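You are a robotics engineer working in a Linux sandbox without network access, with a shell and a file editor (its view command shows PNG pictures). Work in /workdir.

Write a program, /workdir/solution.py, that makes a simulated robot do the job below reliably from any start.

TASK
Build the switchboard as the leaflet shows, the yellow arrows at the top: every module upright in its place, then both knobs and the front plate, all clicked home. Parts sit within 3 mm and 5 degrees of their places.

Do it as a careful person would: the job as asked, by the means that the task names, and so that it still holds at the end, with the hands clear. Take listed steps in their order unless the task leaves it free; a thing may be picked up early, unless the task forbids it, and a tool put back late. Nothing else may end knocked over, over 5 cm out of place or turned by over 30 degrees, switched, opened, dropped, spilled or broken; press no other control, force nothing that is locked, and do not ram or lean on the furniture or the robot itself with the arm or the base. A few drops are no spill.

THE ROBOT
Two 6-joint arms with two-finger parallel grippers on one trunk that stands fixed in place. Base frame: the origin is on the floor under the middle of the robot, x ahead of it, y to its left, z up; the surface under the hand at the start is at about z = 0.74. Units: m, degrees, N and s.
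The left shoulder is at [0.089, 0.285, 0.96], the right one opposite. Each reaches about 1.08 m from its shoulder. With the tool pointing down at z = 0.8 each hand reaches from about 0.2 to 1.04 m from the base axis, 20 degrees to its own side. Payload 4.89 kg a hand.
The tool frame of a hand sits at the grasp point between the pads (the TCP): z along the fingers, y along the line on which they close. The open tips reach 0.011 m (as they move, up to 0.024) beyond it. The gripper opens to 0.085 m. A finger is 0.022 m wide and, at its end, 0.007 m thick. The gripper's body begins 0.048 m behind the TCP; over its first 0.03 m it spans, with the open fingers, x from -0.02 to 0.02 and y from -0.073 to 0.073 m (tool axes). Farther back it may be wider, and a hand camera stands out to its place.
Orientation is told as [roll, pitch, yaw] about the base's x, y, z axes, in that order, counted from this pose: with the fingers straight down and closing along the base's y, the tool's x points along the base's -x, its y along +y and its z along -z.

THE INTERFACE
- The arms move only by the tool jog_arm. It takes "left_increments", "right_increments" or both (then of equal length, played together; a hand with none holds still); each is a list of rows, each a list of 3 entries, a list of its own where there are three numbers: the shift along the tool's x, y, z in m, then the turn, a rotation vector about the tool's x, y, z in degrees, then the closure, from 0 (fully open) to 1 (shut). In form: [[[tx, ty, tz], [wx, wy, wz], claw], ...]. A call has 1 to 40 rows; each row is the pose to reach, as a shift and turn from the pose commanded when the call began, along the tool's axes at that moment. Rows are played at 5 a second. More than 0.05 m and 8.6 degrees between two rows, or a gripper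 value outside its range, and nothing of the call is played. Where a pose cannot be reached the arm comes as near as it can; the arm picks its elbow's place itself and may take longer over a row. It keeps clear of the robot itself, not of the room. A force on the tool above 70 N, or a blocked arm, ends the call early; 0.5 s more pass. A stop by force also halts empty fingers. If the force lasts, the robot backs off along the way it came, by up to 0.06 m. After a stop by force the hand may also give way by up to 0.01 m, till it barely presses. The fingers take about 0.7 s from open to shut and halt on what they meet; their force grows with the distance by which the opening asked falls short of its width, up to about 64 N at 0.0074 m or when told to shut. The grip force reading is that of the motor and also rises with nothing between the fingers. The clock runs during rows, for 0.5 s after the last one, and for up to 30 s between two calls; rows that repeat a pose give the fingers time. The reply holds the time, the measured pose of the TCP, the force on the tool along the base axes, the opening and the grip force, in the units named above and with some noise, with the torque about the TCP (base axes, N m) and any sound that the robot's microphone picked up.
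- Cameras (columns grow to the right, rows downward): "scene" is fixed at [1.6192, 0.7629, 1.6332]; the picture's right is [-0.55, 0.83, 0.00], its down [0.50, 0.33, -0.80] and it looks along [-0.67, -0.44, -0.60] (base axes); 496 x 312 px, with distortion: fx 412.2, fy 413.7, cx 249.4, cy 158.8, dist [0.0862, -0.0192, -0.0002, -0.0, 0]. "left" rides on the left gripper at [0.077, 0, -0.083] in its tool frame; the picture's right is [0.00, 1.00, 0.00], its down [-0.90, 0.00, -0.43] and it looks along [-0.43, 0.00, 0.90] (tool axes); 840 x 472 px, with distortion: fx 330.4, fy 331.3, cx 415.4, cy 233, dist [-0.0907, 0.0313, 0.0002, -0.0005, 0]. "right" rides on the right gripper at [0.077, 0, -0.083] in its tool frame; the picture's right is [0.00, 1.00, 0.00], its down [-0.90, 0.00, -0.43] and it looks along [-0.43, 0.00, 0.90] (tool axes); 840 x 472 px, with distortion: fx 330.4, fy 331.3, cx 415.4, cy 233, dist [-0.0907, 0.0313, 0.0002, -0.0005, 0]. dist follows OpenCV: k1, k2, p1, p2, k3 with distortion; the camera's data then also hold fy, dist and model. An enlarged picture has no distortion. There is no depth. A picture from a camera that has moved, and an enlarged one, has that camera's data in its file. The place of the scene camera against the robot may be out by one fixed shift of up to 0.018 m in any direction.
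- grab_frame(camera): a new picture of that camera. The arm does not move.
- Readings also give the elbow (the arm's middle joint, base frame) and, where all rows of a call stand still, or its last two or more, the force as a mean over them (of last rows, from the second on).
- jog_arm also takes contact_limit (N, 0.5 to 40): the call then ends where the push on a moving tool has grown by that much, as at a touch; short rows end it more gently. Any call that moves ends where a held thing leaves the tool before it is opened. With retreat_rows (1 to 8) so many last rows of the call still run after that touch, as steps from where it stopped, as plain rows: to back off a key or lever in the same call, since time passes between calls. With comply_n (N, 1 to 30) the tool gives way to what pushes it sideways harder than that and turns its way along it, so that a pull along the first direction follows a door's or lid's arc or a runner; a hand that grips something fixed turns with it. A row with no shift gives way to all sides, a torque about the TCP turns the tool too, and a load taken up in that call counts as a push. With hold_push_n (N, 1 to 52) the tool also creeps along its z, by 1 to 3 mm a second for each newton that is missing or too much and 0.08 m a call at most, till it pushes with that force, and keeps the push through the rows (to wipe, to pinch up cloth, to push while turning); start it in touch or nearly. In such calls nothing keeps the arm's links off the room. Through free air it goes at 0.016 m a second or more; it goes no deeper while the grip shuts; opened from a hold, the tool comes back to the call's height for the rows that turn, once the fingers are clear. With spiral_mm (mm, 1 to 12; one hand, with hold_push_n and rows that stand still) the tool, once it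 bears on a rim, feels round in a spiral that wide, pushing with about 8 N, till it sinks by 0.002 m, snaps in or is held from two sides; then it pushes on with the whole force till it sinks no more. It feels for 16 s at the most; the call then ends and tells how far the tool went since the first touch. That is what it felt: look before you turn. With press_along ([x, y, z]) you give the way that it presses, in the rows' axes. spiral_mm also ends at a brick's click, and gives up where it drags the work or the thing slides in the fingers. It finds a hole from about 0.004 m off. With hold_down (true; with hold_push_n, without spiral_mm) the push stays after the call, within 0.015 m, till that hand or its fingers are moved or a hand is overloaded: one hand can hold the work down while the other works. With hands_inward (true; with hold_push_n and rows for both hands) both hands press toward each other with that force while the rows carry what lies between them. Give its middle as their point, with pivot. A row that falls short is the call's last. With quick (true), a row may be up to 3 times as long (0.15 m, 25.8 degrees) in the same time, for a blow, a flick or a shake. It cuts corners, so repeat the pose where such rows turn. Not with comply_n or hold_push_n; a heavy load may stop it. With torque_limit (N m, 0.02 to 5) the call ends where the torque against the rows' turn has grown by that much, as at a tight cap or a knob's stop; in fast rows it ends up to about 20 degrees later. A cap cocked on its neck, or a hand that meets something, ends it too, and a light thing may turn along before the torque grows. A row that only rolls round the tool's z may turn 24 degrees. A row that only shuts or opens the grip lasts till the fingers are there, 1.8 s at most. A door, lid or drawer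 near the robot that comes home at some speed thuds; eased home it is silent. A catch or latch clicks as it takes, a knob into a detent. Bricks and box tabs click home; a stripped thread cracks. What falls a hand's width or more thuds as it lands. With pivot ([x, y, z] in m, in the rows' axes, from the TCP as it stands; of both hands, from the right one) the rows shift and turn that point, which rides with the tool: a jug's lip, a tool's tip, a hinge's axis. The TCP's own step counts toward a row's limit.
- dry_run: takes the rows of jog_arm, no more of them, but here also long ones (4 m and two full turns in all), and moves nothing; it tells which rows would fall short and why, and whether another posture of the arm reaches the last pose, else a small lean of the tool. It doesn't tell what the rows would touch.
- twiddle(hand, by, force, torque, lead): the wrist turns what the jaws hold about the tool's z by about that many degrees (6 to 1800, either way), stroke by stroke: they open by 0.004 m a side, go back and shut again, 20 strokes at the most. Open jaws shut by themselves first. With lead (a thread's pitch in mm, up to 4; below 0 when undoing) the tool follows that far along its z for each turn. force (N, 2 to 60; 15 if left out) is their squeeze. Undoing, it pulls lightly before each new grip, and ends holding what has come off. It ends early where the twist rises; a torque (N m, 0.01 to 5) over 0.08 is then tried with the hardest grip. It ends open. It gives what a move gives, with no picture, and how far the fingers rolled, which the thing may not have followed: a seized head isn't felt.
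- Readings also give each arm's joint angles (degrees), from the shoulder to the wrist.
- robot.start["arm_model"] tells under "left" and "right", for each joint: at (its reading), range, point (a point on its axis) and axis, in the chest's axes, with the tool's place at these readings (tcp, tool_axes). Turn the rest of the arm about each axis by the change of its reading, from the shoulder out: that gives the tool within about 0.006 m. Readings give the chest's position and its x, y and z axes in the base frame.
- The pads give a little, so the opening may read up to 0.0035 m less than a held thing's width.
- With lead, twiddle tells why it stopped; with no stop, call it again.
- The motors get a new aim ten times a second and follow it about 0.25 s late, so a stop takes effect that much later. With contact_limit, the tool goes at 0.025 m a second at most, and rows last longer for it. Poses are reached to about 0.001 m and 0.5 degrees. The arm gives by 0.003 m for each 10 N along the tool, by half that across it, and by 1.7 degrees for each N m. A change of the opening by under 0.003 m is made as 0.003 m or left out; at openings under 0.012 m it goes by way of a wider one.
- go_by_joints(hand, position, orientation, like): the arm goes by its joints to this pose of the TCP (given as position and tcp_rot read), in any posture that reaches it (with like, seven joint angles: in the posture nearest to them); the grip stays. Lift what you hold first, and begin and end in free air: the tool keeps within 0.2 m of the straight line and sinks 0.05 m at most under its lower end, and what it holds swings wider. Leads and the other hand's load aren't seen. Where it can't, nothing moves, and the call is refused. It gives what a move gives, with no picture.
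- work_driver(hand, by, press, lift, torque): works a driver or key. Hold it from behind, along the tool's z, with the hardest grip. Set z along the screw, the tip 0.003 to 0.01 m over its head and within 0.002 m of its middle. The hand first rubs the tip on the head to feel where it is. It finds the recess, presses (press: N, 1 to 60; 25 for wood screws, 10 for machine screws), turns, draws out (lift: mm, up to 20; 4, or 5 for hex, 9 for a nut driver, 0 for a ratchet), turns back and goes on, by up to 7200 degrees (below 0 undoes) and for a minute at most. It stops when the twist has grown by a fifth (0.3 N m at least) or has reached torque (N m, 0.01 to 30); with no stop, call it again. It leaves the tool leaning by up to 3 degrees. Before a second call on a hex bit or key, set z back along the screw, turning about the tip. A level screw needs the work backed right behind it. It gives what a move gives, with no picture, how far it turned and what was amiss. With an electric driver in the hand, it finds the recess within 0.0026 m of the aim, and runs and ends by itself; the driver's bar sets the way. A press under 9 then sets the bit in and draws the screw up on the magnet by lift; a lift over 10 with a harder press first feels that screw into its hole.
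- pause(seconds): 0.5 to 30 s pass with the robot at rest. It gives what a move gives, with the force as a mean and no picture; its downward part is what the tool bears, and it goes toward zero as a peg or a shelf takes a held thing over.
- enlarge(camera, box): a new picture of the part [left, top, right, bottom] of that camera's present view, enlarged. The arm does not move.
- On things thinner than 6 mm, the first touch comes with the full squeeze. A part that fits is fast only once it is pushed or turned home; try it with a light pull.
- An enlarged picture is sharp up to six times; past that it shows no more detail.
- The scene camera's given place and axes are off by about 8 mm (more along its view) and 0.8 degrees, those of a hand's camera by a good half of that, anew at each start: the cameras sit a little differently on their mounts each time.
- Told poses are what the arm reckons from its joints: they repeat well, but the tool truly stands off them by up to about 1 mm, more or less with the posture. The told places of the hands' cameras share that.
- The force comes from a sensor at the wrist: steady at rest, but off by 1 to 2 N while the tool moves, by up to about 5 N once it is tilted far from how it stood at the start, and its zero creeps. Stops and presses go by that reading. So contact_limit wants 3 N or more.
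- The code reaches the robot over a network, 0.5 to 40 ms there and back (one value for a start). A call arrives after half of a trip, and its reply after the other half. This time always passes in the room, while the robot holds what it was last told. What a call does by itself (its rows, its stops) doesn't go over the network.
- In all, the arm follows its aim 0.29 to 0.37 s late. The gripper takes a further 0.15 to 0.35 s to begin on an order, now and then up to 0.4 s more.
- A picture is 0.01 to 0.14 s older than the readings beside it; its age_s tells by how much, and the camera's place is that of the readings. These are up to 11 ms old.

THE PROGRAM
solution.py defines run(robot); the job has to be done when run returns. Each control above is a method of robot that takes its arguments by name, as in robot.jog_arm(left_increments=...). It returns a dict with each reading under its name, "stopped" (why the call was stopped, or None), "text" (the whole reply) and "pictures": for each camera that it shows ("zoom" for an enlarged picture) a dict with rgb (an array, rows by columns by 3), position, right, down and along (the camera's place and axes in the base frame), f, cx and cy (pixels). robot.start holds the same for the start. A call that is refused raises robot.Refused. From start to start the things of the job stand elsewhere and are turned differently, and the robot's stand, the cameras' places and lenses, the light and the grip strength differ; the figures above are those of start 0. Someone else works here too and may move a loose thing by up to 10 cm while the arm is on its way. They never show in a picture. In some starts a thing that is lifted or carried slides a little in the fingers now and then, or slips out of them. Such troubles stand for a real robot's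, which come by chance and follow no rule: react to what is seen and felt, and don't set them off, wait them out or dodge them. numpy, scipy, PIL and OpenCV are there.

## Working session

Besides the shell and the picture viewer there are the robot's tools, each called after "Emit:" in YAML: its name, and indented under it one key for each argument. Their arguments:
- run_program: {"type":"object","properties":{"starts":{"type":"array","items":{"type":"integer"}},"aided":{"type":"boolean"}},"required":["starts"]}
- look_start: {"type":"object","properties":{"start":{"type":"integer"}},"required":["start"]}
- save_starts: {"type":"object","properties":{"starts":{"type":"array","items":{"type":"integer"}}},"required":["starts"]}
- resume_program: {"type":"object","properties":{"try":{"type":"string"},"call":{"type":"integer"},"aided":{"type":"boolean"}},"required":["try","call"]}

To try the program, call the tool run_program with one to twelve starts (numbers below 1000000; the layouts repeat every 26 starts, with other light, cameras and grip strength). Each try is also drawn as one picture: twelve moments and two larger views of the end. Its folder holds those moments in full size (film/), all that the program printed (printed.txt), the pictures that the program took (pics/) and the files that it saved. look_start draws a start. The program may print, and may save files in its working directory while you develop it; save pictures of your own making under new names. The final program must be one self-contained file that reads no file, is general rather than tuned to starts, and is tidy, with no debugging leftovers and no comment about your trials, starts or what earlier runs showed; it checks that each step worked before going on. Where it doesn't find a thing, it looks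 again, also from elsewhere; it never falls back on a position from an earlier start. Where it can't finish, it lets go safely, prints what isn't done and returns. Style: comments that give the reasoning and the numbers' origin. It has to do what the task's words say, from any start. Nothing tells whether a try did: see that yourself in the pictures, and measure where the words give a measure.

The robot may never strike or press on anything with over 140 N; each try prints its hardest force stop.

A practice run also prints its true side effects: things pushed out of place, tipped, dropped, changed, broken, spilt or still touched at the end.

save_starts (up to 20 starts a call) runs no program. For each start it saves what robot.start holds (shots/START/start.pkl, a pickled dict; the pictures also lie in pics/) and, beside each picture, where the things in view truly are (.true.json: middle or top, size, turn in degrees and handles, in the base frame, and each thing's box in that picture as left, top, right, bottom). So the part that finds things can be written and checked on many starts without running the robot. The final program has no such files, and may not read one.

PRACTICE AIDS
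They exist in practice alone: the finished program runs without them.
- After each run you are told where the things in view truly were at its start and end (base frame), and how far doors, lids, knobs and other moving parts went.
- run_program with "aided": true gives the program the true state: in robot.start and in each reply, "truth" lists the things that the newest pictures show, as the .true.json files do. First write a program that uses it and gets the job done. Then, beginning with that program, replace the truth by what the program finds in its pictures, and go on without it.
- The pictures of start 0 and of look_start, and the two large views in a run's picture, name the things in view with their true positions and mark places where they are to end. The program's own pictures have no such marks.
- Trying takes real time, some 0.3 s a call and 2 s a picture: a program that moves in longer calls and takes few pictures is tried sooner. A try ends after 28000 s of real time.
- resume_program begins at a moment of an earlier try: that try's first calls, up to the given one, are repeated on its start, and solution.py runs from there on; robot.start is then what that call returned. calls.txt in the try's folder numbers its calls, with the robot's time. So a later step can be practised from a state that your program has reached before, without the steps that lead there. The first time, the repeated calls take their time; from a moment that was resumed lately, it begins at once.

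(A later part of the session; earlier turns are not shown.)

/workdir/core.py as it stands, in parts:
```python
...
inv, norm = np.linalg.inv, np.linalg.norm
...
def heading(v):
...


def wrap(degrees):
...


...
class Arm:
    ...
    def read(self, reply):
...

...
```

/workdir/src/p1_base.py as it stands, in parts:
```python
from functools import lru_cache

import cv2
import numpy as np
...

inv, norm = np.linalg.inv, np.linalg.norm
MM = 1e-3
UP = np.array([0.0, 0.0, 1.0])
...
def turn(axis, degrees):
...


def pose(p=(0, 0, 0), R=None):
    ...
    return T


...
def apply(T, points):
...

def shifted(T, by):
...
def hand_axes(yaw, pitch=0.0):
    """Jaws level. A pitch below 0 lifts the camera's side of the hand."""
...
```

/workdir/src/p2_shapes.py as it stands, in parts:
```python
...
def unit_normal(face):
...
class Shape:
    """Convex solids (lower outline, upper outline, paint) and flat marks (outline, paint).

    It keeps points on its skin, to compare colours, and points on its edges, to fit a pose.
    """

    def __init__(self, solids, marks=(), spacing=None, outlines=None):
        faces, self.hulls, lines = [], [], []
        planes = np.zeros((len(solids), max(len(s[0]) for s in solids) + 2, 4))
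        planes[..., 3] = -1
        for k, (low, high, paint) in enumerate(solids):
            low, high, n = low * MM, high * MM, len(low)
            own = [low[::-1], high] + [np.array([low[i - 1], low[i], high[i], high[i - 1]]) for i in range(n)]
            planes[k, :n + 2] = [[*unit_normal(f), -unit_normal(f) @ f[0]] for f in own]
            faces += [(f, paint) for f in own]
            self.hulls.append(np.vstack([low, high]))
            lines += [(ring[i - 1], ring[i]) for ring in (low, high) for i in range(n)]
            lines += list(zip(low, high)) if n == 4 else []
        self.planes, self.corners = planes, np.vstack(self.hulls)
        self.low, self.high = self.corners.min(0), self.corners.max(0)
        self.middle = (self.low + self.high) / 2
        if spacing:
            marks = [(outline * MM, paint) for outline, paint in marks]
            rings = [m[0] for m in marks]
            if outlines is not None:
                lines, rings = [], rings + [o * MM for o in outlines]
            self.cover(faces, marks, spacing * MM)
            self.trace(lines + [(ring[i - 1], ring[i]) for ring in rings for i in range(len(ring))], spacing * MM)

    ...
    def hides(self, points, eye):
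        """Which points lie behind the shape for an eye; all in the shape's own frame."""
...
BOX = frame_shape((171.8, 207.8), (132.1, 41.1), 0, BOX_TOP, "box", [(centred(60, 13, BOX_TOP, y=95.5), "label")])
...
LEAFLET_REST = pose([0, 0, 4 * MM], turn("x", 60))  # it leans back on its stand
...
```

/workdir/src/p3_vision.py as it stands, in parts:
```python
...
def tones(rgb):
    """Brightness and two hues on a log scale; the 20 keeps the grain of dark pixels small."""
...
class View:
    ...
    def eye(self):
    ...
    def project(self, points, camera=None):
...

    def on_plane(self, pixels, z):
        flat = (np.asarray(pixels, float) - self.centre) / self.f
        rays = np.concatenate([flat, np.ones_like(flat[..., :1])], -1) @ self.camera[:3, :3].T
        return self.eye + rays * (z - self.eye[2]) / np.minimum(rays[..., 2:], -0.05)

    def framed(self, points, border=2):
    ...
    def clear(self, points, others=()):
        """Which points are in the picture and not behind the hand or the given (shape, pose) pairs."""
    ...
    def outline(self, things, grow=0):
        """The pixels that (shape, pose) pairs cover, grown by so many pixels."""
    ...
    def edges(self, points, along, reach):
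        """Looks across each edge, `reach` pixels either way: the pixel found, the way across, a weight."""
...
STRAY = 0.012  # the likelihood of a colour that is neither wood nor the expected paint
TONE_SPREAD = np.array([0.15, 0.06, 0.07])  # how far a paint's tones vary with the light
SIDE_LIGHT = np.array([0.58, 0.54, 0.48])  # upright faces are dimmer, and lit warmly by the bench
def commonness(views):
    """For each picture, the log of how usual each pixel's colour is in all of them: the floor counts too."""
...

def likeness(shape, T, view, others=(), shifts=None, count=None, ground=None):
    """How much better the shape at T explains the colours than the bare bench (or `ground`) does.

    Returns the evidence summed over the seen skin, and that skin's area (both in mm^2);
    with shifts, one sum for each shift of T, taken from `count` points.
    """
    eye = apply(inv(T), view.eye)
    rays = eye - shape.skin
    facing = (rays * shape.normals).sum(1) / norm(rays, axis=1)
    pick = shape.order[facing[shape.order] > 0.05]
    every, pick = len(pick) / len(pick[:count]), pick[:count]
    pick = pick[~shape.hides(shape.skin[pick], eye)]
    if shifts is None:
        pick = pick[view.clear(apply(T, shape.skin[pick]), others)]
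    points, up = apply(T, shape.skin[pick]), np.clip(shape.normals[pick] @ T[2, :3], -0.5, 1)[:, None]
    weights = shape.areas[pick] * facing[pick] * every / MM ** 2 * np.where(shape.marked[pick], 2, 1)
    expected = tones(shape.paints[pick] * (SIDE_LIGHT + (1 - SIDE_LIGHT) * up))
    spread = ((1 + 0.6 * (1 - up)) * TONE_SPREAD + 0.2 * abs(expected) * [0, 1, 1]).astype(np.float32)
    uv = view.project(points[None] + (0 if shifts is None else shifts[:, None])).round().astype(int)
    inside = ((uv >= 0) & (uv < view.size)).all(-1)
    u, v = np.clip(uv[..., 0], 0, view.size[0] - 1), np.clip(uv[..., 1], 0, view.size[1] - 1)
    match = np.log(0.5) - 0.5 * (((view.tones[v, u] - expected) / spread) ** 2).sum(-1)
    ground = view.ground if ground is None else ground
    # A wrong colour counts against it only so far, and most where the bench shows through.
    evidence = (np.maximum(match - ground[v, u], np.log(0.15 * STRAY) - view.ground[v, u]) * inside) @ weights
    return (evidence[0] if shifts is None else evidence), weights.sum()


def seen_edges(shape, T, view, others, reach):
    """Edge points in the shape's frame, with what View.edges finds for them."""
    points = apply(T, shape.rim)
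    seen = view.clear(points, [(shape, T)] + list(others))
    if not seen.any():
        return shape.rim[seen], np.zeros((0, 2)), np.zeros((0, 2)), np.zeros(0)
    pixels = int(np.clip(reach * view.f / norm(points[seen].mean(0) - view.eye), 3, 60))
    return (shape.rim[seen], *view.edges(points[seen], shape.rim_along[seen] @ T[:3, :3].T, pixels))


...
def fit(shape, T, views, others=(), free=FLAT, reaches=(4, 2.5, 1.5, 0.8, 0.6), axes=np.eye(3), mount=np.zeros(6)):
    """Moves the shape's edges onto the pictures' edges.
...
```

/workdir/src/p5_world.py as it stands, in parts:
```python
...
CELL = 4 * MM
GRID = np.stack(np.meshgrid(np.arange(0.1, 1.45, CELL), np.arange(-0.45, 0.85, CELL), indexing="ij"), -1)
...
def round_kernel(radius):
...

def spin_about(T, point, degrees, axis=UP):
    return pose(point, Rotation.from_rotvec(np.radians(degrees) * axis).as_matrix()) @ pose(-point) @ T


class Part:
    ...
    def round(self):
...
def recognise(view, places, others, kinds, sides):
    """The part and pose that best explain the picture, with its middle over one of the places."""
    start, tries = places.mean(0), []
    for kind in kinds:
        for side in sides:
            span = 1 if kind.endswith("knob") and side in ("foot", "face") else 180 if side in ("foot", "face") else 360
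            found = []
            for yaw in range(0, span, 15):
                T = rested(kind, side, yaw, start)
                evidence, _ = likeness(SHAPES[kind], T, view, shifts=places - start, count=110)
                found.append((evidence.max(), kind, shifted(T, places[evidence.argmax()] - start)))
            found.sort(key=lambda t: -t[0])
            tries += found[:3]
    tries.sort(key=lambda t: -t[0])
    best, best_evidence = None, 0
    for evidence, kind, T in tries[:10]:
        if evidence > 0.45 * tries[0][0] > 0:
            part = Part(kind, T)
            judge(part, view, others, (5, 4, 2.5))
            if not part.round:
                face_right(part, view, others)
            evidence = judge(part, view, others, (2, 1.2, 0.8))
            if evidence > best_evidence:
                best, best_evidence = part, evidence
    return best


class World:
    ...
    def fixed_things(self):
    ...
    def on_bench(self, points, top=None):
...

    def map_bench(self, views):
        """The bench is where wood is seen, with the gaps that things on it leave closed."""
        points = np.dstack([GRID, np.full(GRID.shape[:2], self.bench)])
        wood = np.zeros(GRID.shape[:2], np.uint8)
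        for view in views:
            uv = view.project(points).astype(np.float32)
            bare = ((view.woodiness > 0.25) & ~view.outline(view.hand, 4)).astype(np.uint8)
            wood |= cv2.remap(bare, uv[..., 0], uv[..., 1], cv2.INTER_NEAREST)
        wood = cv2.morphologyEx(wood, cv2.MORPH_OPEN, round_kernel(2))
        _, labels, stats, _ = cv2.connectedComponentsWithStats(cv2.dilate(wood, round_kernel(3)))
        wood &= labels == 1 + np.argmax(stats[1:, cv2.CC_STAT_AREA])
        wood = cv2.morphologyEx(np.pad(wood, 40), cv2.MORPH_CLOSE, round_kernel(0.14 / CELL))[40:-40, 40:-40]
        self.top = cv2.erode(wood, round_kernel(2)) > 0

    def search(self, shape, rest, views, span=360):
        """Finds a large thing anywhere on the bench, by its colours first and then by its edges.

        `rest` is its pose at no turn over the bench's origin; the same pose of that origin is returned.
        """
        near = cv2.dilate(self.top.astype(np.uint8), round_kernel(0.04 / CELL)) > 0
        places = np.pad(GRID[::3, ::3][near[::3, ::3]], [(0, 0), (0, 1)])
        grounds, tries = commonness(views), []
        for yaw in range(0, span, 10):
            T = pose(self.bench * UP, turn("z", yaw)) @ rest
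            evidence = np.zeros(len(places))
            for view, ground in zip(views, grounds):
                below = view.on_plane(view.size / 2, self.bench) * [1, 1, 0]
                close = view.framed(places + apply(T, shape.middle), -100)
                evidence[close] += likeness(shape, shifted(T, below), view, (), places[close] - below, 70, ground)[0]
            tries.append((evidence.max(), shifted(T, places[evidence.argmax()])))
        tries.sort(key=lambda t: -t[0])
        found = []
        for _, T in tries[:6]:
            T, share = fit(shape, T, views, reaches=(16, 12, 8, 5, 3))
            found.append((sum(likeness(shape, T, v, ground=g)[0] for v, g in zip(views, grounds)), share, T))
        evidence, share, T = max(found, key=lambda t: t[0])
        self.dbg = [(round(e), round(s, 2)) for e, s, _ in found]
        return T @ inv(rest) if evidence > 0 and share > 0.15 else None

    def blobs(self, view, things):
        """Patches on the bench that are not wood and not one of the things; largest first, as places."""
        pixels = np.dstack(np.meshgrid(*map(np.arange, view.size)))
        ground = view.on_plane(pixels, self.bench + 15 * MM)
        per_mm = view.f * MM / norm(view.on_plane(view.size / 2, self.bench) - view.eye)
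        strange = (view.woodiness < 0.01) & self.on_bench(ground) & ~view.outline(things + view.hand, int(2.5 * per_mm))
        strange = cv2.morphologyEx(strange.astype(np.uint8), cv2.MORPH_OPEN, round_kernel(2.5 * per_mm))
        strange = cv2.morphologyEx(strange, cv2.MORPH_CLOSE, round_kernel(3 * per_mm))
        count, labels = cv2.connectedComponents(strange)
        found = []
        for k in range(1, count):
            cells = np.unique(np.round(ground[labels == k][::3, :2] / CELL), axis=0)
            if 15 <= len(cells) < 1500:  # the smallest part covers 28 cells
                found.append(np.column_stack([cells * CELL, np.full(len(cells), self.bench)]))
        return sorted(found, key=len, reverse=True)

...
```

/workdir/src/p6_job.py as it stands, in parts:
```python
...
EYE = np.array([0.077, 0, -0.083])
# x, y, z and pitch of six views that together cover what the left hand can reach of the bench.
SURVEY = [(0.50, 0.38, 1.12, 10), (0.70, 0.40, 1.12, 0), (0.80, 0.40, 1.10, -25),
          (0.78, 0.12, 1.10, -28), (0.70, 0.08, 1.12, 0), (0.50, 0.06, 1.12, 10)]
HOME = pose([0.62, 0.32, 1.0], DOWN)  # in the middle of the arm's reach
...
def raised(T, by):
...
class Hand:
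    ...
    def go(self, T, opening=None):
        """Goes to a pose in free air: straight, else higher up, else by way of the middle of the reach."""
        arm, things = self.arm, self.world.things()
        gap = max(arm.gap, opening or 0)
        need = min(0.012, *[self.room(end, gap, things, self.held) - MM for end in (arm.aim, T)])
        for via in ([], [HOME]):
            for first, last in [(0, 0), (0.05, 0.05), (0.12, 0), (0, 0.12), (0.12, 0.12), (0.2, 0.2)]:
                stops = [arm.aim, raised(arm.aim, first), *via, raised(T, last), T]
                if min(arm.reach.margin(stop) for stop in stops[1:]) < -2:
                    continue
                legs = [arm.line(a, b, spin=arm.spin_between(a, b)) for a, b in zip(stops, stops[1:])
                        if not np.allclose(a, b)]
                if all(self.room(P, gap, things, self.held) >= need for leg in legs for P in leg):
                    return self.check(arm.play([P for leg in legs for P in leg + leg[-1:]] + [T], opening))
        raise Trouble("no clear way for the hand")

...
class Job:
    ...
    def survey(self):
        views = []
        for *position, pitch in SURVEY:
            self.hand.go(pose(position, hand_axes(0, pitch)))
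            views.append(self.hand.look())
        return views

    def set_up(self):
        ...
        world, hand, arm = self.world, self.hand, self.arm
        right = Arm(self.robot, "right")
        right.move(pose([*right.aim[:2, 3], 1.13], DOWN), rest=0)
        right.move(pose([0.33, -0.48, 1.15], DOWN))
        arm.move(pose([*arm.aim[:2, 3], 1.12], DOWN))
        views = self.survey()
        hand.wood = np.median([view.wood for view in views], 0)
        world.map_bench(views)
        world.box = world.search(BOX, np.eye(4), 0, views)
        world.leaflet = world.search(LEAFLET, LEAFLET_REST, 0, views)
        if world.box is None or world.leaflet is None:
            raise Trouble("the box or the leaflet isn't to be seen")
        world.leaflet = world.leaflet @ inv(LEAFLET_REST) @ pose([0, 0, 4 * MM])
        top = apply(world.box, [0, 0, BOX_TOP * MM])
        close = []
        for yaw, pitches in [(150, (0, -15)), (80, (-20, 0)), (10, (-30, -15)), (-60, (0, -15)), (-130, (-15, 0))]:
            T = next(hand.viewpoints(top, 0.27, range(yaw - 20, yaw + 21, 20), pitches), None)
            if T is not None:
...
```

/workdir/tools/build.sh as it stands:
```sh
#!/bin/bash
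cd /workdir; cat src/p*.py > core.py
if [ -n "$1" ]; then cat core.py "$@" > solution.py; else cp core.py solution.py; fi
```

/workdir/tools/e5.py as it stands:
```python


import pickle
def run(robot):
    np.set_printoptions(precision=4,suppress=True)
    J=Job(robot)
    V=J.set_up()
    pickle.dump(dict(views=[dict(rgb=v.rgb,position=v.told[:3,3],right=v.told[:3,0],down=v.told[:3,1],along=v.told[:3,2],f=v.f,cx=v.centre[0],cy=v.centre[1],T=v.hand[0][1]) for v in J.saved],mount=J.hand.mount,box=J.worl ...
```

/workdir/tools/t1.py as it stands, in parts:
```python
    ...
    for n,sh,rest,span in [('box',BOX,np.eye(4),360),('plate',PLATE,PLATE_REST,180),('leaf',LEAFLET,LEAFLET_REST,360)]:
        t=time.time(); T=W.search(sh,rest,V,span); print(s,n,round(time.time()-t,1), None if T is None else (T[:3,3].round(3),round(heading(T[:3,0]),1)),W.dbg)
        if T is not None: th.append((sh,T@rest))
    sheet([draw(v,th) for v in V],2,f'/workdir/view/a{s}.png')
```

```bash
cd /workdir; python - <<'EOF'
s=open('src/p5_world.py').read()
s=s.replace('''        grounds, tries = commonness(views), []
''','''        grounds = [np.where(self.on_bench(view.on_plane(view.pixels(), self.bench)), view.ground, beyond)
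                   for view, beyond in zip(views, commonness(views))]
        tries = []
''')
s=s.replace('''        pixels = np.dstack(np.meshgrid(*map(np.arange, view.size)))
        ground = view.on_plane(pixels, self''','''        ground = view.on_plane(view.pixels(), self''')
open('src/p5_world.py','w').write(s)
s=open('src/p3_vision.py').read()
s=s.replace('''    def on_plane(''','''    def pixels(self):
        return np.dstack(np.meshgrid(*map(np.arange, self.size)))

    def on_plane(''')
open('src/p3_vision.py','w').write(s)
EOF
tools/build.sh; cd tools; python t1.py 5 1 13 22 | sed 's/np.float64//g'
```

```text
5 box 5.0 (array([0.825, 0.318, 0.74 ]), (-136.6)) [(106521, (0.22)), (110453, (0.25)), (94946, (0.21)), (98099, (0.24)), (46908, (0.21)), (37216, (0.17))]
5 plate 2.7 (array([0.832, 0.318, 0.74 ]), (45.7)) [(6120, (0.22)), (10717, (0.19)), (-28071, (0.11)), (-22308, 0.0), (-58325, (0.11)), (-19852, 0.0)]
5 leaf 3.8 (array([1.019, 0.221, 0.74 ]), (-137.8)) [(50612, (0.62)), (-49394, (0.26)), (-37196, (0.2)), (-193, (0.27)), (-2442, (0.22)), (176, (0.42))]
1 box 4.6 (array([0.858, 0.075, 0.74 ]), (-170.3)) [(138574, (0.74)), (108925, (0.69)), (138336, (0.74)), (138512, (0.75)), (108853, (0.69)), (8498, (0.22))]
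1 plate 2.4 (array([1.082, 0.126, 0.74 ]), (0.1)) [(5273, (0.84)), (-9803, 0.0), (-12146, (0.32)), (-13303, (0.34)), (-14162, (0.3)), (-15493, (0.26))]
1 leaf 3.6 (array([ 0.87, -0.1 ,  0.74]), (170.1)) [(-18833, (0.13)), (-8306, (0.21)), (18520, (0.32)), (-15216, (0.12)), (-18725, (0.28)), (-11493, (0.17))]
13 box 4.6 (array([0.809, 0.046, 0.74 ]), (179.6)) [(99369, (0.73)), (99363, (0.73)), (72078, (0.67)), (99364, (0.73)), (-2632, (0.23)), (71984, (0.67))]
13 plate 2.4 (array([0.809, 0.041, 0.74 ]), (-0.3)) [(1709, (0.34)), (-9848, 0.0), (-10299, 0.0), (-14197, 0.0), (-7808, (0.3)), (-16119, 0.0)]
13 leaf 3.5 None [(-5736, (0.15)), (-32892, (0.24)), (-150875, (0.19)), (-11470, (0.14)), (-147988, (0.2)), (-106052, (0.23))]
22 box 4.8 (array([0.85 , 0.042, 0.74 ]), (-79.9)) [(95325, (0.52)), (82330, (0.5)), (95441, (0.51)), (82375, (0.49)), (95302, (0.53)), (19453, (0.16))]
22 plate 2.5 (array([1.085, 0.124, 0.74 ]), (0.6)) [(4441, (0.55)), (-12522, (0.31)), (-11071, (0.18)), (-10048, 0.0), (-3704, (0.21)), (-7805, (0.23))]
22 leaf 3.6 None [(-14409, (0.2)), (-11617, (0.24)), (-1811, (0.26)), (-12555, (0.15)), (-134265, (0.21)), (-19497, (0.21))]
```

```bash
cd /workdir; python - <<'EOF'
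s=open('src/p5_world.py').read()
s=s.replace('''        grounds = [np.where(self.on_bench(view.on_plane(view.pixels(), self.bench)), view.ground, beyond)
                   for view, beyond in zip(views, commonness(views))]
        tries = []
''','''        grounds, tries = commonness(views), []
        if shape is BOX:  # it is as grey as the floor, so over the bench all that isn't wood speaks for it
            grounds = [np.where(self.on_bench(view.on_plane(view.pixels(), self.bench)), view.ground, ground)
                       for view, ground in zip(views, grounds)]
''')
open('src/p5_world.py','w').write(s)
EOF
tools/build.sh; cd tools; python t1.py 1 | sed 's/np.float64//g'; python -c "
import cv2; im=cv2.imread('../view/a1.png'); cv2.imwrite('../view/a.png',im[475:])"
```

```text
1 box 4.9 (array([0.858, 0.075, 0.74 ]), (-170.3)) [(138574, (0.74)), (108925, (0.69)), (138336, (0.74)), (138512, (0.75)), (108853, (0.69)), (8498, (0.22))]
1 plate 2.5 (array([1.082, 0.126, 0.74 ]), (-179.9)) [(53295, (0.84)), (53297, (0.85)), (3825, (0.19)), (53265, (0.84)), (-6886, (0.21)), (-3172, (0.27))]
1 leaf 3.5 (array([ 0.87, -0.1 ,  0.74]), (170.1)) [(16764, (0.32)), (-17395, (0.28)), (15399, (0.43)), (-7369, (0.35)), (-11022, (0.28)), (1575, 0.0)]
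```

View /workdir/view/a.png

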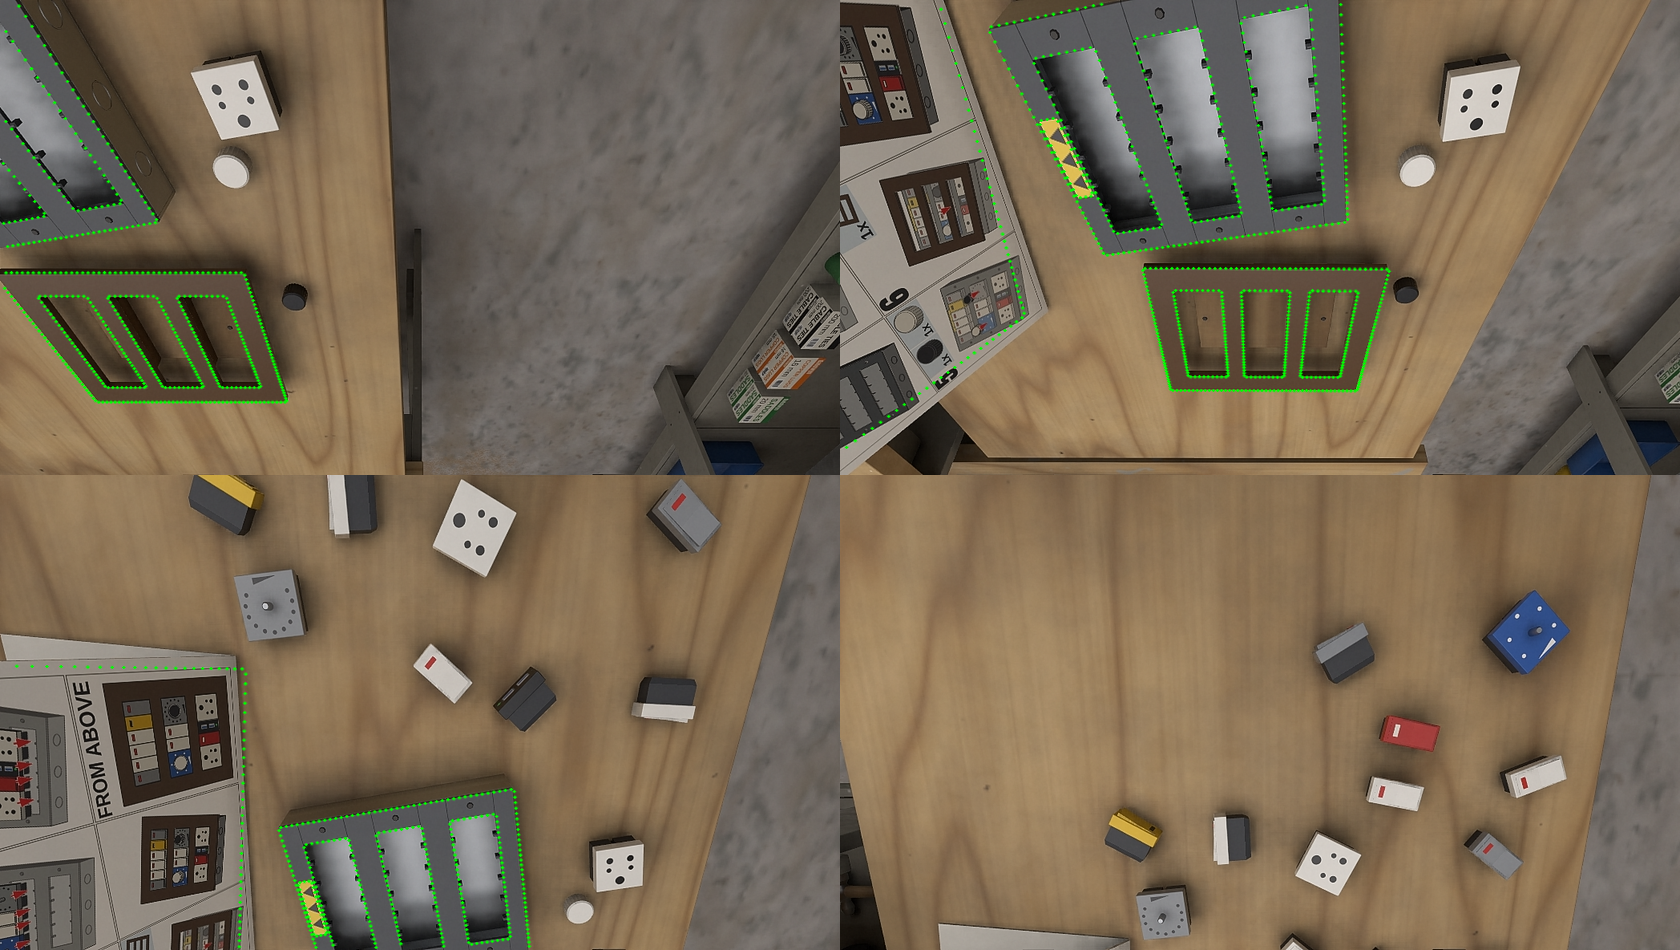

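```bash
cd /workdir; python - <<'EOF'
s=open('src/p5_world.py').read()
i=s.index('        near = cv2.dilate(self.top'); j=s.index('    def blobs(')
s=s[:i]+'''        grounds = commonness(views)
        if shape is BOX:  # it is as grey as the floor, so over the bench all that isn't wood speaks for it
            grounds = [np.where(self.on_bench(view.on_plane(view.pixels(), self.bench)), view.ground, ground)
                       for view, ground in zip(views, grounds)]

        def best_of(places, yaw, count):
            T, evidence = pose(self.bench * UP, turn("z", yaw)) @ rest, np.zeros(len(places))
            for view, ground in zip(views, grounds):
                close = view.framed(places + apply(T, shape.middle), -150)
                if close.any():
                    at = places[close].mean(0)
                    evidence[close] += likeness(shape, shifted(T, at), view, (), places[close] - at, count, ground)[0]
            return evidence.max(), yaw, places[evidence.argmax()]

        near = cv2.dilate(self.top.astype(np.uint8), round_kernel(0.04 / CELL)) > 0
        places = np.pad(GRID[::3, ::3][near[::3, ::3]], [(0, 0), (0, 1)])
        around = np.pad(GRID[:13, :13].reshape(-1, 2) - GRID[6, 6], [(0, 0), (0, 1)])
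        rough = sorted((best_of(places, yaw, 70) for yaw in range(0, span, 10)), key=first, reverse=True)
        fine = [max((best_of(place + around, yaw + d, 300) for d in range(-8, 9, 2)), key=first) for _, yaw, place in rough[:8]]
        self.dbg = [(round(e), y) for e, y, _ in fine]
        evidence, yaw, place = max(fine, key=first)
        T, share = fit(shape, pose(place + self.bench * UP, turn("z", yaw)) @ rest, views, reaches=(8, 5, 3))
        self.dbg.append(round(share,2))
        return T @ inv(rest) if evidence > 0 and share > 0.15 else None

'''+s[j:]
s=s.replace("key=lambda t: -t[0]","key=first, reverse=True")
open('src/p5_world.py','w').write(s)
s=open('src/p1_base.py').read()
s=s.replace("from functools import lru_cache\n","from functools import lru_cache\nfrom operator import itemgetter\n").replace("inv, norm = np.linalg.inv, np.linalg.norm","inv, norm, first = np.linalg.inv, np.linalg.norm, itemgetter(0)")
open('src/p1_base.py','w').write(s)
s=open('src/p6_job.py').read()
s=s.replace('''# x, y, z and pitch of six views that together cover what the left hand can reach of the bench.
SURVEY = [(0.50, 0.38, 1.12, 10), (0.70, 0.40, 1.12, 0), (0.80, 0.40, 1.10, -25),
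          (0.78, 0.12, 1.10, -28), (0.70, 0.08, 1.12, 0), (0.50, 0.06, 1.12, 10)]''','''# Position, yaw and pitch of views that together cover what the left hand can reach of the bench.
SURVEY = [(0.50, 0.38, 1.12, 0, 10), (0.50, 0.06, 1.12, 0, 10), (0.70, 0.08, 1.12, 0, 0), (0.78, 0.12, 1.10, 0, -28),
          (0.80, 0.40, 1.10, 0, -25), (0.70, 0.40, 1.12, 0, 0), (0.72, 0.27, 1.10, -70, -35)]''')
s=s.replace("for *position, pitch in SURVEY","for *position, yaw, pitch in SURVEY").replace("hand_axes(0, pitch)))\n            views","hand_axes(yaw, pitch)))\n            views")
s=s.replace("np.eye(4), 0, views","np.eye(4), views").replace("LEAFLET_REST, 0, views","LEAFLET_REST, views").replace("        world.leaflet = world.leaflet @ inv(LEAFLET_REST) @ pose([0, 0, 4 * MM])\n","")
s=s.replace("for first, last in","for before, after in").replace("raised(arm.aim, first), *via, raised(T, last)","raised(arm.aim, before), *via, raised(T, after)").replace("key=lambda t: t[0]","key=first")
open('src/p6_job.py','w').write(s)
EOF
grep -n "first" src/*.py | head -20; tools/build.sh tools/e5.py; cd tools; python t1.py 5 1 13 22| sed 's/np.float64//g'
```

```text
src/p1_base.py:10:inv, norm, first = np.linalg.inv, np.linalg.norm, itemgetter(0)
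src/p2_shapes.py:91:        self.order = np.argsort(np.arange(len(rows)) * 0.618034 % 1)  # any first few are evenly spread
src/p5_world.py:76:            found.sort(key=first, reverse=True)
src/p5_world.py:78:    tries.sort(key=first, reverse=True)
src/p5_world.py:128:        """Finds a large thing anywhere on the bench, by its colours first and then by its edges.
src/p5_world.py:149:        rough = sorted((best_of(places, yaw, 70) for yaw in range(0, span, 10)), key=first, reverse=True)
src/p5_world.py:150:        fine = [max((best_of(place + around, yaw + d, 300) for d in range(-8, 9, 2)), key=first) for _, yaw, place in rough[:8]]
src/p5_world.py:152:        evidence, yaw, place = max(fine, key=first)
src/p5_world.py:158:        """Patches on the bench that are not wood and not one of the things; largest first, as places."""
src/p6_job.py:93:        """Clear poses that have the target in the middle of the picture, the nearest first."""
src/p6_job.py:101:        for _, T in sorted(found, key=first):
5 box 7.4 (array([0.829, 0.314, 0.74 ]), (45.4)) [(100587, 228), (103072, 46), (100999, 226), (103072, 46), (79980, 232), (82028, 52), (88032, 218), (33514, 242), (0.22)]
5 plate 4.2 (array([1.035, 0.5  , 0.74 ]), (43.7)) [(39010, 44), (39010, 44), (26858, 38), (23788, 52), (4401, 28), (-5685, 136), (-8607, 118), (-6187, 148), (0.46)]
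5 leaf 5.0 (array([1.02 , 0.218, 0.74 ]), (-136.2)) [(3811, 102), (4654, 102), (5667, 94), (33727, 224), (3121, 88), (1878, 112), (1115, 12), (3891, 4), (0.49)]
1 box 6.3 (array([0.858, 0.075, 0.74 ]), (-170.3)) [(132329, 190), (109599, 10), (124195, 188), (123314, 192), (103423, 12), (64210, 202), (106733, 8), (68368, 178), (0.75)]
1 plate 3.8 (array([1.082, 0.126, 0.74 ]), (0.1)) [(49680, 0), (47624, 178), (16724, 168), (46354, 2), (3685, 88), (5737, 90), (326, 102), (-6110, 112), (0.84)]
1 leaf 5.0 (array([ 0.861, -0.089,  0.74 ]), (175.0)) [(12658, 72), (12899, 64), (10621, 82), (5004, 62), (6620, 38), (6834, 46), (65000, 176), (7164, 48), (0.98)]
13 box 6.7 (array([0.809, 0.046, 0.74 ]), (179.6)) [(92707, 180), (86049, 178), (85636, 182), (70483, 0), (67941, 358), (27081, 192), (30865, 168), (60018, 2), (0.73)]
13 plate 3.8 (array([1.098, 0.123, 0.74 ]), (-0.1)) [(50611, 0), (47546, 178), (47206, 2), (19545, 168), (3029, 158), (-6709, 44), (915, 88), (-5389, 76), (0.8)]
13 leaf 4.9 (array([ 0.733, -0.082,  0.74 ]), (178.7)) [(3190, 84), (3126, 84), (269, 68), (2940, 44), (1229, 70), (11579, 102), (-44207, 28), (28647, 178), (0.68)]
22 box 6.5 (array([0.85 , 0.042, 0.74 ]), (-79.8)) [(89986, 278), (95853, 280), (80597, 98), (84379, 100), (54334, 268), (90008, 282), (49336, 88), (23872, 78), (0.52)]
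22 plate 4.0 (array([1.085, 0.124, 0.74 ]), (0.5)) [(51317, 0), (48512, 178), (49601, 2), (22943, 168), (5151, 88), (-925, 58), (5683, 92), (6574, 158), (0.53)]
22 leaf 5.3 (array([0.99 , 0.188, 0.74 ]), (67.6)) [(12429, 72), (16127, 68), (12742, 44), (6198, 82), (13223, 44), (15061, 66), (7904, 38), (255, 92), (0.15)]
```

```bash
cd /workdir; python - <<'EOF'
s=open('src/p5_world.py').read()
s=s.replace('''        grounds = commonness(views)
''','''        known = [thing for thing in self.fixed_things() if thing[0] is not shape]
        grounds = [np.where(view.outline(known), 0, ground) for view, ground in zip(views, commonness(views))]
''')
s=s.replace("best_of(places, yaw, 70)","best_of(places, yaw, 100)")
open('src/p5_world.py','w').write(s)
s=open('tools/t1.py').read()
s=s.replace("if T is not None: th.append((sh,T@rest))","if T is not None: th.append((sh,T@rest)); setattr(W,{'leaf':'leaflet'}.get(n,n),T)")
open('tools/t1.py','w').write(s)
EOF
tools/build.sh tools/e5.py; cd tools; python t1.py 5 1 13 22| sed 's/np.float64//g' | grep -v box
```

```text
5 plate 4.8 (array([1.035, 0.5  , 0.74 ]), (43.7)) [(39010, 44), (39010, 44), (26710, 38), (23788, 52), (2417, 62), (-5685, 136), (-7762, 122), (4606, 28), (0.46)]
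5 leaf 6.2 (array([1.02 , 0.218, 0.74 ]), (-136.2)) [(3811, 102), (4654, 102), (33727, 224), (5069, 94), (-238, 112), (1115, 12), (0, 342), (3891, 4), (0.49)]
1 plate 4.7 (array([1.082, 0.126, 0.74 ]), (0.1)) [(49680, 0), (47624, 178), (46354, 2), (16572, 168), (5051, 90), (1424, 158), (4361, 92), (17618, 12), (0.84)]
1 leaf 5.8 (array([ 0.861, -0.089,  0.74 ]), (175.0)) [(65000, 176), (4820, 112), (65684, 176), (8192, 82), (2110, 122), (7082, 110), (8302, 82), (5440, 76), (0.98)]
13 plate 5.0 (array([1.098, 0.123, 0.74 ]), (-0.1)) [(50611, 0), (48124, 178), (46802, 2), (19408, 168), (-5389, 76), (16743, 12), (2954, 158), (-7768, 68), (0.8)]
13 leaf 6.0 (array([ 0.733, -0.079,  0.74 ]), (-179.8)) [(11579, 102), (28647, 178), (7208, 112), (9288, 100), (33605, 180), (7221, 72), (11771, 64), (18591, 52), (0.65)]
22 plate 5.1 (array([1.085, 0.124, 0.74 ]), (0.5)) [(51317, 0), (49171, 178), (49601, 2), (22745, 168), (-3759, 58), (5000, 92), (21308, 12), (5000, 92), (0.53)]
22 leaf 6.1 None [(8425, 112), (10094, 104), (17553, 70), (14834, 58), (16025, 72), (11266, 82), (12860, 100), (16399, 48), 0.0]
```

```bash
cd /workdir; python - <<'EOF'
s=open('src/p5_world.py').read()
s=s.replace('''                if close.any():
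                    at = places[close].mean(0)
                    evidence[close] += likeness(shape, shifted(T, at), view, (), places[close] - at, count, ground)[0]
''','''                below = view.eye * [1, 1, 0]
                evidence[close] += likeness(shape, shifted(T, below), view, (), places[close] - below, count, ground)[0]
''')
open('src/p5_world.py','w').write(s)
s=open('src/p3_vision.py').read()
i=s.index('    eye = apply(inv(T), view.eye)\n    rays'); j=s.index('def seen_edges(')
s=s[:i]+'''    eye = apply(inv(T), view.eye)
    pick = shape.order[((eye - shape.skin) * shape.normals).sum(1)[shape.order] > 0]
    every, pick = len(pick) / len(pick[:count]), pick[:count]
    pick = pick[~shape.hides(shape.skin[pick], eye)]
    if shifts is None:
        pick = pick[view.clear(apply(T, shape.skin[pick]), others)]
    points = apply(T, shape.skin[pick])[None] + (0 if shifts is None else shifts[:, None])
    normals, rays = shape.normals[pick] @ T[:3, :3].T, view.eye - points
    facing = np.maximum(0, (rays * normals).sum(2) / norm(rays, axis=2))
    weights = facing * shape.areas[pick] * every / MM ** 2 * np.where(shape.marked[pick], 2, 1)
    up = np.clip(normals[:, 2:], -0.5, 1)
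    expected = tones(shape.paints[pick] * (SIDE_LIGHT + (1 - SIDE_LIGHT) * up))
    spread = ((1 + 0.6 * (1 - up)) * TONE_SPREAD + 0.2 * abs(expected) * [0, 1, 1]).astype(np.float32)
    uv = view.project(points).round().astype(int)
    weights *= ((uv >= 0) & (uv < view.size)).all(-1)
    u, v = np.clip(uv[..., 0], 0, view.size[0] - 1), np.clip(uv[..., 1], 0, view.size[1] - 1)
    match = np.log(0.5) - 0.5 * (((view.tones[v, u] - expected) / spread) ** 2).sum(-1)
    ground = view.ground if ground is None else ground
    # A wrong colour counts against it only so far, and most where the bench shows through.
    evidence = (np.maximum(match - ground[v, u], np.log(0.15 * STRAY) - view.ground[v, u]) * weights).sum(1)
    return (evidence[0] if shifts is None else evidence), weights.sum()


'''+s[j:]
open('src/p3_vision.py','w').write(s)
s=open('src/p2_shapes.py').read()
s=s.replace('''                lines, rings = [], rings + [o * MM for o in outlines]
''','''                faces = [(face, paint) for face, paint in faces if unit_normal(face)[2] > 0.9]
                lines, rings = [], rings + [o * MM for o in outlines]
''')
s=s.replace('''    It keeps points on its skin, to compare colours, and points on its edges, to fit a pose.
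''','''    It keeps points on its skin, to compare colours, and points on its edges, to fit a pose.
    Of a flat thing, given with its outlines, only the top counts.
''')
open('src/p2_shapes.py','w').write(s)
EOF
tools/build.sh tools/e5.py; cd tools; python t1.py 5 1 13 22| sed 's/np.float64//g'
```

```text
5 box 13.0 (array([0.824, 0.319, 0.74 ]), (-135.8)) [(77892, 224), (77892, 224), (63716, 44), (63716, 44), (52812, 232), (44758, 38), (42213, 52), (547, 314), (0.32)]
5 plate 6.4 (array([1.035, 0.497, 0.74 ]), (44.8)) [(27947, 44), (27947, 44), (18378, 38), (15565, 52), (-159, -8), (-153, 170), (-234, 164), (-153, 12), (0.41)]
5 leaf 8.3 None [(2380, 6), (3747, 194), (2860, 192), (2455, 264), (2072, 18), (0, 272), (2426, 212), (3284, 202), 0.0]
1 box 10.9 (array([0.858, 0.075, 0.74 ]), (-170.3)) [(127560, 190), (97078, 10), (118377, 188), (114843, 192), (90766, 8), (20686, 268), (86670, 12), (33589, 280), (0.75)]
1 plate 6.1 (array([1.082, 0.126, 0.74 ]), (0.1)) [(36454, 0), (34519, 178), (33912, 2), (2215, 90), (8564, 168), (1287, 92), (-401, 36), (-3410, 112), (0.84)]
1 leaf 7.8 (array([ 0.861, -0.089,  0.74 ]), (175.0)) [(4521, 230), (21521, 168), (37140, 176), (54541, 176), (-7097, 228), (-2967, 248), (-1150, 258), (2699, 268), (0.98)]
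13 box 11.8 (array([0.809, 0.046, 0.74 ]), (179.6)) [(99046, 180), (71379, 0), (92361, 178), (89427, 182), (59750, 2), (40155, 168), (66265, 358), (11796, 12), (0.73)]
13 plate 6.2 (array([1.098, 0.123, 0.74 ]), (-0.1)) [(36052, 0), (35201, 178), (33054, 2), (11685, 168), (-572, 90), (-502, 34), (-2307, 30), (7449, 12), (0.8)]
13 leaf 8.3 (array([ 0.732, -0.079,  0.74 ]), (-179.9)) [(25771, 180), (-2230, 182), (-4873, 194), (0, 212), (1813, 344), (716, 134), (-6464, 232), (763, -6), (0.65)]
22 box 11.7 (array([0.85 , 0.042, 0.74 ]), (-79.9)) [(102359, 280), (90352, 100), (99520, 278), (97357, 282), (86372, 98), (85381, 102), (54957, 268), (26544, 192), (0.52)]
22 plate 6.9 (array([1.085, 0.124, 0.74 ]), (0.5)) [(36851, 0), (35206, 178), (36504, 2), (14301, 168), (1055, 92), (12761, 12), (1055, 92), (-2303, 32), (0.53)]
22 leaf 8.4 (array([ 0.822, -0.116,  0.74 ]), (180.0)) [(20766, 180), (-5367, 166), (-10195, 220), (-4887, 196), (1523, 238), (9049, 264), (2824, 194), (6514, 252), (0.57)]
```

```bash
cd /workdir; python - <<'EOF'
s=open('src/p3_vision.py').read()
i=s.index('def likeness('); j=s.index('def seen_edges(')
s=s[:i]+'''def colour_evidence(view, at, paints, up, ground):
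    """The log odds that pixels show these paints, on faces that look up so far, and not the ground."""
    expected = tones(paints * (SIDE_LIGHT + (1 - SIDE_LIGHT) * up))
    spread = ((1 + 0.6 * (1 - up)) * TONE_SPREAD + 0.2 * abs(expected) * [0, 1, 1]).astype(np.float32)
    match = np.log(0.5) - 0.5 * (((view.tones[at] - expected) / spread) ** 2).sum(-1)
    # A wrong colour counts against it only so far, and most where the bench shows through.
    return np.maximum(match - ground[at], np.log(0.15 * STRAY) - view.ground[at])


def likeness(shape, T, view, others=(), shifts=None, count=None):
    """How much better the shape at T explains the colours than the bare bench does.

    Returns the evidence summed over the seen skin, and that skin's area (both in mm^2);
    with shifts, one sum for each shift of T, taken from `count` points.
    """
    eye = apply(inv(T), view.eye)
    rays = eye - shape.skin
    facing = (rays * shape.normals).sum(1) / norm(rays, axis=1)
    pick = shape.order[facing[shape.order] > 0.05]
    every, pick = len(pick) / max(1, len(pick[:count])), pick[:count]
    pick = pick[~shape.hides(shape.skin[pick], eye)]
    if shifts is None:
        pick = pick[view.clear(apply(T, shape.skin[pick]), others)]
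    weights = shape.areas[pick] * facing[pick] * every / MM ** 2 * np.where(shape.marked[pick], 2, 1)
    uv = view.project(apply(T, shape.skin[pick])[None] + (0 if shifts is None else shifts[:, None])).round().astype(int)
    at = np.clip(uv[..., 1], 0, view.size[1] - 1), np.clip(uv[..., 0], 0, view.size[0] - 1)
    up = np.clip(shape.normals[pick] @ T[2, :3], -0.5, 1)[:, None]
    evidence = colour_evidence(view, at, shape.paints[pick], up, view.ground) * ((uv >= 0) & (uv < view.size)).all(-1)
    return (evidence[0] if shifts is None else evidence) @ weights, weights.sum()


'''+s[j:]
open('src/p3_vision.py','w').write(s)

s=open('src/p5_world.py').read()
i=s.index('    def map_bench('); j=s.index('    def blobs(')
s=s[:i]+'''    def map_bench(self, views):
        """The bench is where wood is seen, with the gaps that things on it leave closed."""
        wood = sum(from_above(view, (view.woodiness > 0.25) & ~view.outline(view.hand, 4), self.bench) for view in views)
        wood = cv2.morphologyEx((wood > 0.5).astype(np.uint8), cv2.MORPH_OPEN, round_kernel(2))
        _, labels, stats, _ = cv2.connectedComponentsWithStats(cv2.dilate(wood, round_kernel(3)))
        wood &= labels == 1 + np.argmax(stats[1:, cv2.CC_STAT_AREA])
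        wood = cv2.morphologyEx(np.pad(wood, 40), cv2.MORPH_CLOSE, round_kernel(0.14 / CELL))[40:-40, 40:-40]
        self.top = cv2.erode(wood, round_kernel(2)) > 0

    def search(self, shape, rest, views):
        """Finds a large flat thing anywhere on the bench, by its colours first and then by its edges.

        `rest` is its pose over the point of the bench that it stands on; that point's pose is returned.
        """
        known = [thing for thing in self.fixed_things() if thing[0] is not shape]
        grounds = [np.where(view.outline(known), 0, ground) for view, ground in zip(views, commonness(views))]
        if shape is BOX:  # it is as grey as the floor, so over the bench all that isn't wood speaks for it
            grounds = [np.where(self.on_bench(view.on_plane(view.pixels(), self.bench)), view.ground, ground)
                       for view, ground in zip(views, grounds)]
        pick, pad = shape.order[:400], int(0.3 / CELL)

        @lru_cache(maxsize=None)
        def pictures(paint):
            return [colour_evidence(view, ..., np.array(paint), rest[2, 2], ground) * ~view.outline(view.hand, 4)
                    for view, ground in zip(views, grounds)]

        @lru_cache(maxsize=None)
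        def layer(paint, height):
            return np.pad(sum(from_above(view, picture, self.bench + height)
                              for view, picture in zip(views, pictures(paint))), pad)

        points = apply(rest, shape.skin[pick])
        layers = [layer(tuple(paint), round(z / CELL) * CELL) for paint, z in zip(shape.paints[pick], points[:, 2])]
        weights = shape.areas[pick] * np.where(shape.marked[pick], 2, 1) / MM ** 2
        near = cv2.dilate(self.top.astype(np.uint8), round_kernel(0.04 / CELL))
        tries = []
        for yaw in range(0, 360, 3):
            evidence = np.zeros(near.shape, np.float32)
            for (i, j, _), weight, values in zip((points @ turn("z", yaw).T / CELL).round().astype(int) + pad, weights, layers):
                cv2.scaleAdd(values[i:i + near.shape[0], j:j + near.shape[1]], weight, evidence, evidence)
            _, best, _, (j, i) = cv2.minMaxLoc(evidence, near)
            tries.append((best, pose([*GRID[i, j], self.bench], turn("z", yaw))))
        evidence, T = max(tries, key=first)
        self.dbg = [round(evidence), round(max(e for e, S in tries if abs(wrap(2*(heading(S[:, 0]) - heading(T[:, 0])))) > 30)), round(max(e for e, S in tries if abs(wrap((heading(S[:, 0]) - heading(T[:, 0])))) > 30))]
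        T, share = fit(shape, T @ rest, views, reaches=(8, 5, 3))
        self.dbg.append(round(share,2))
        return T @ inv(rest) if evidence > 0 and share > 0.15 else None

'''+s[j:]
s=s.replace('''def spin_about(''','''def from_above(view, picture, z):
    """The picture's values on the cells of GRID, as if all that it shows lay at the height z."""
    corners = np.float32([[0, 0], [1, 0], [1, 1], [0, 1]] * view.size)
    cells = (view.on_plane(corners, z)[:, :2] - GRID[0, 0]) / CELL
    warp = cv2.getPerspectiveTransform(corners, np.float32(cells[:, ::-1]))
    return cv2.warpPerspective(np.float32(picture), warp, GRID.shape[1::-1])


def spin_about(''')
open('src/p5_world.py','w').write(s)
s=open('tools/t1.py').read()
s=s.replace("W.search(sh,rest,V,span)","W.search(sh,rest,V)")
open('tools/t1.py','w').write(s)
EOF
tools/build.sh tools/e5.py; cd tools; python t1.py 5 1 13 22| sed 's/np.float64//g'
```

```text
5 box 1.2 (array([0.825, 0.315, 0.74 ]), (-133.7)) [45024, 3739, 36814, (0.25)]
5 plate 0.9 (array([1.034, 0.499, 0.74 ]), (44.8)) [15148, 1012, 14963, (0.45)]
5 leaf 2.3 (array([1.019, 0.221, 0.74 ]), (-137.6)) [7956, 5155, 5155, (0.64)]
1 box 1.1 (array([0.858, 0.075, 0.74 ]), (-170.3)) [69929, 16088, 53386, (0.74)]
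1 plate 0.9 (array([1.082, 0.126, 0.74 ]), (-179.9)) [22973, 2533, 22966, (0.84)]
1 leaf 2.3 (array([ 0.861, -0.089,  0.74 ]), (175.0)) [18918, 2442, 3173, (0.98)]
13 box 1.1 (array([0.809, 0.046, 0.74 ]), (179.6)) [55250, 11083, 39739, (0.73)]
13 plate 0.9 (array([1.098, 0.123, 0.74 ]), (179.8)) [23558, 1073, 23470, (0.8)]
13 leaf 2.2 (array([ 0.733, -0.079,  0.74 ]), (-179.8)) [10074, 910, 910, (0.65)]
22 box 1.1 (array([0.85 , 0.042, 0.74 ]), (-79.9)) [57242, 17524, 50020, (0.51)]
22 plate 0.9 (array([1.085, 0.124, 0.74 ]), (0.5)) [24402, 2356, 24335, (0.53)]
22 leaf 2.2 (array([ 0.81 , -0.112,  0.74 ]), (-178.6)) [13430, 3265, 3265, (0.69)]
```

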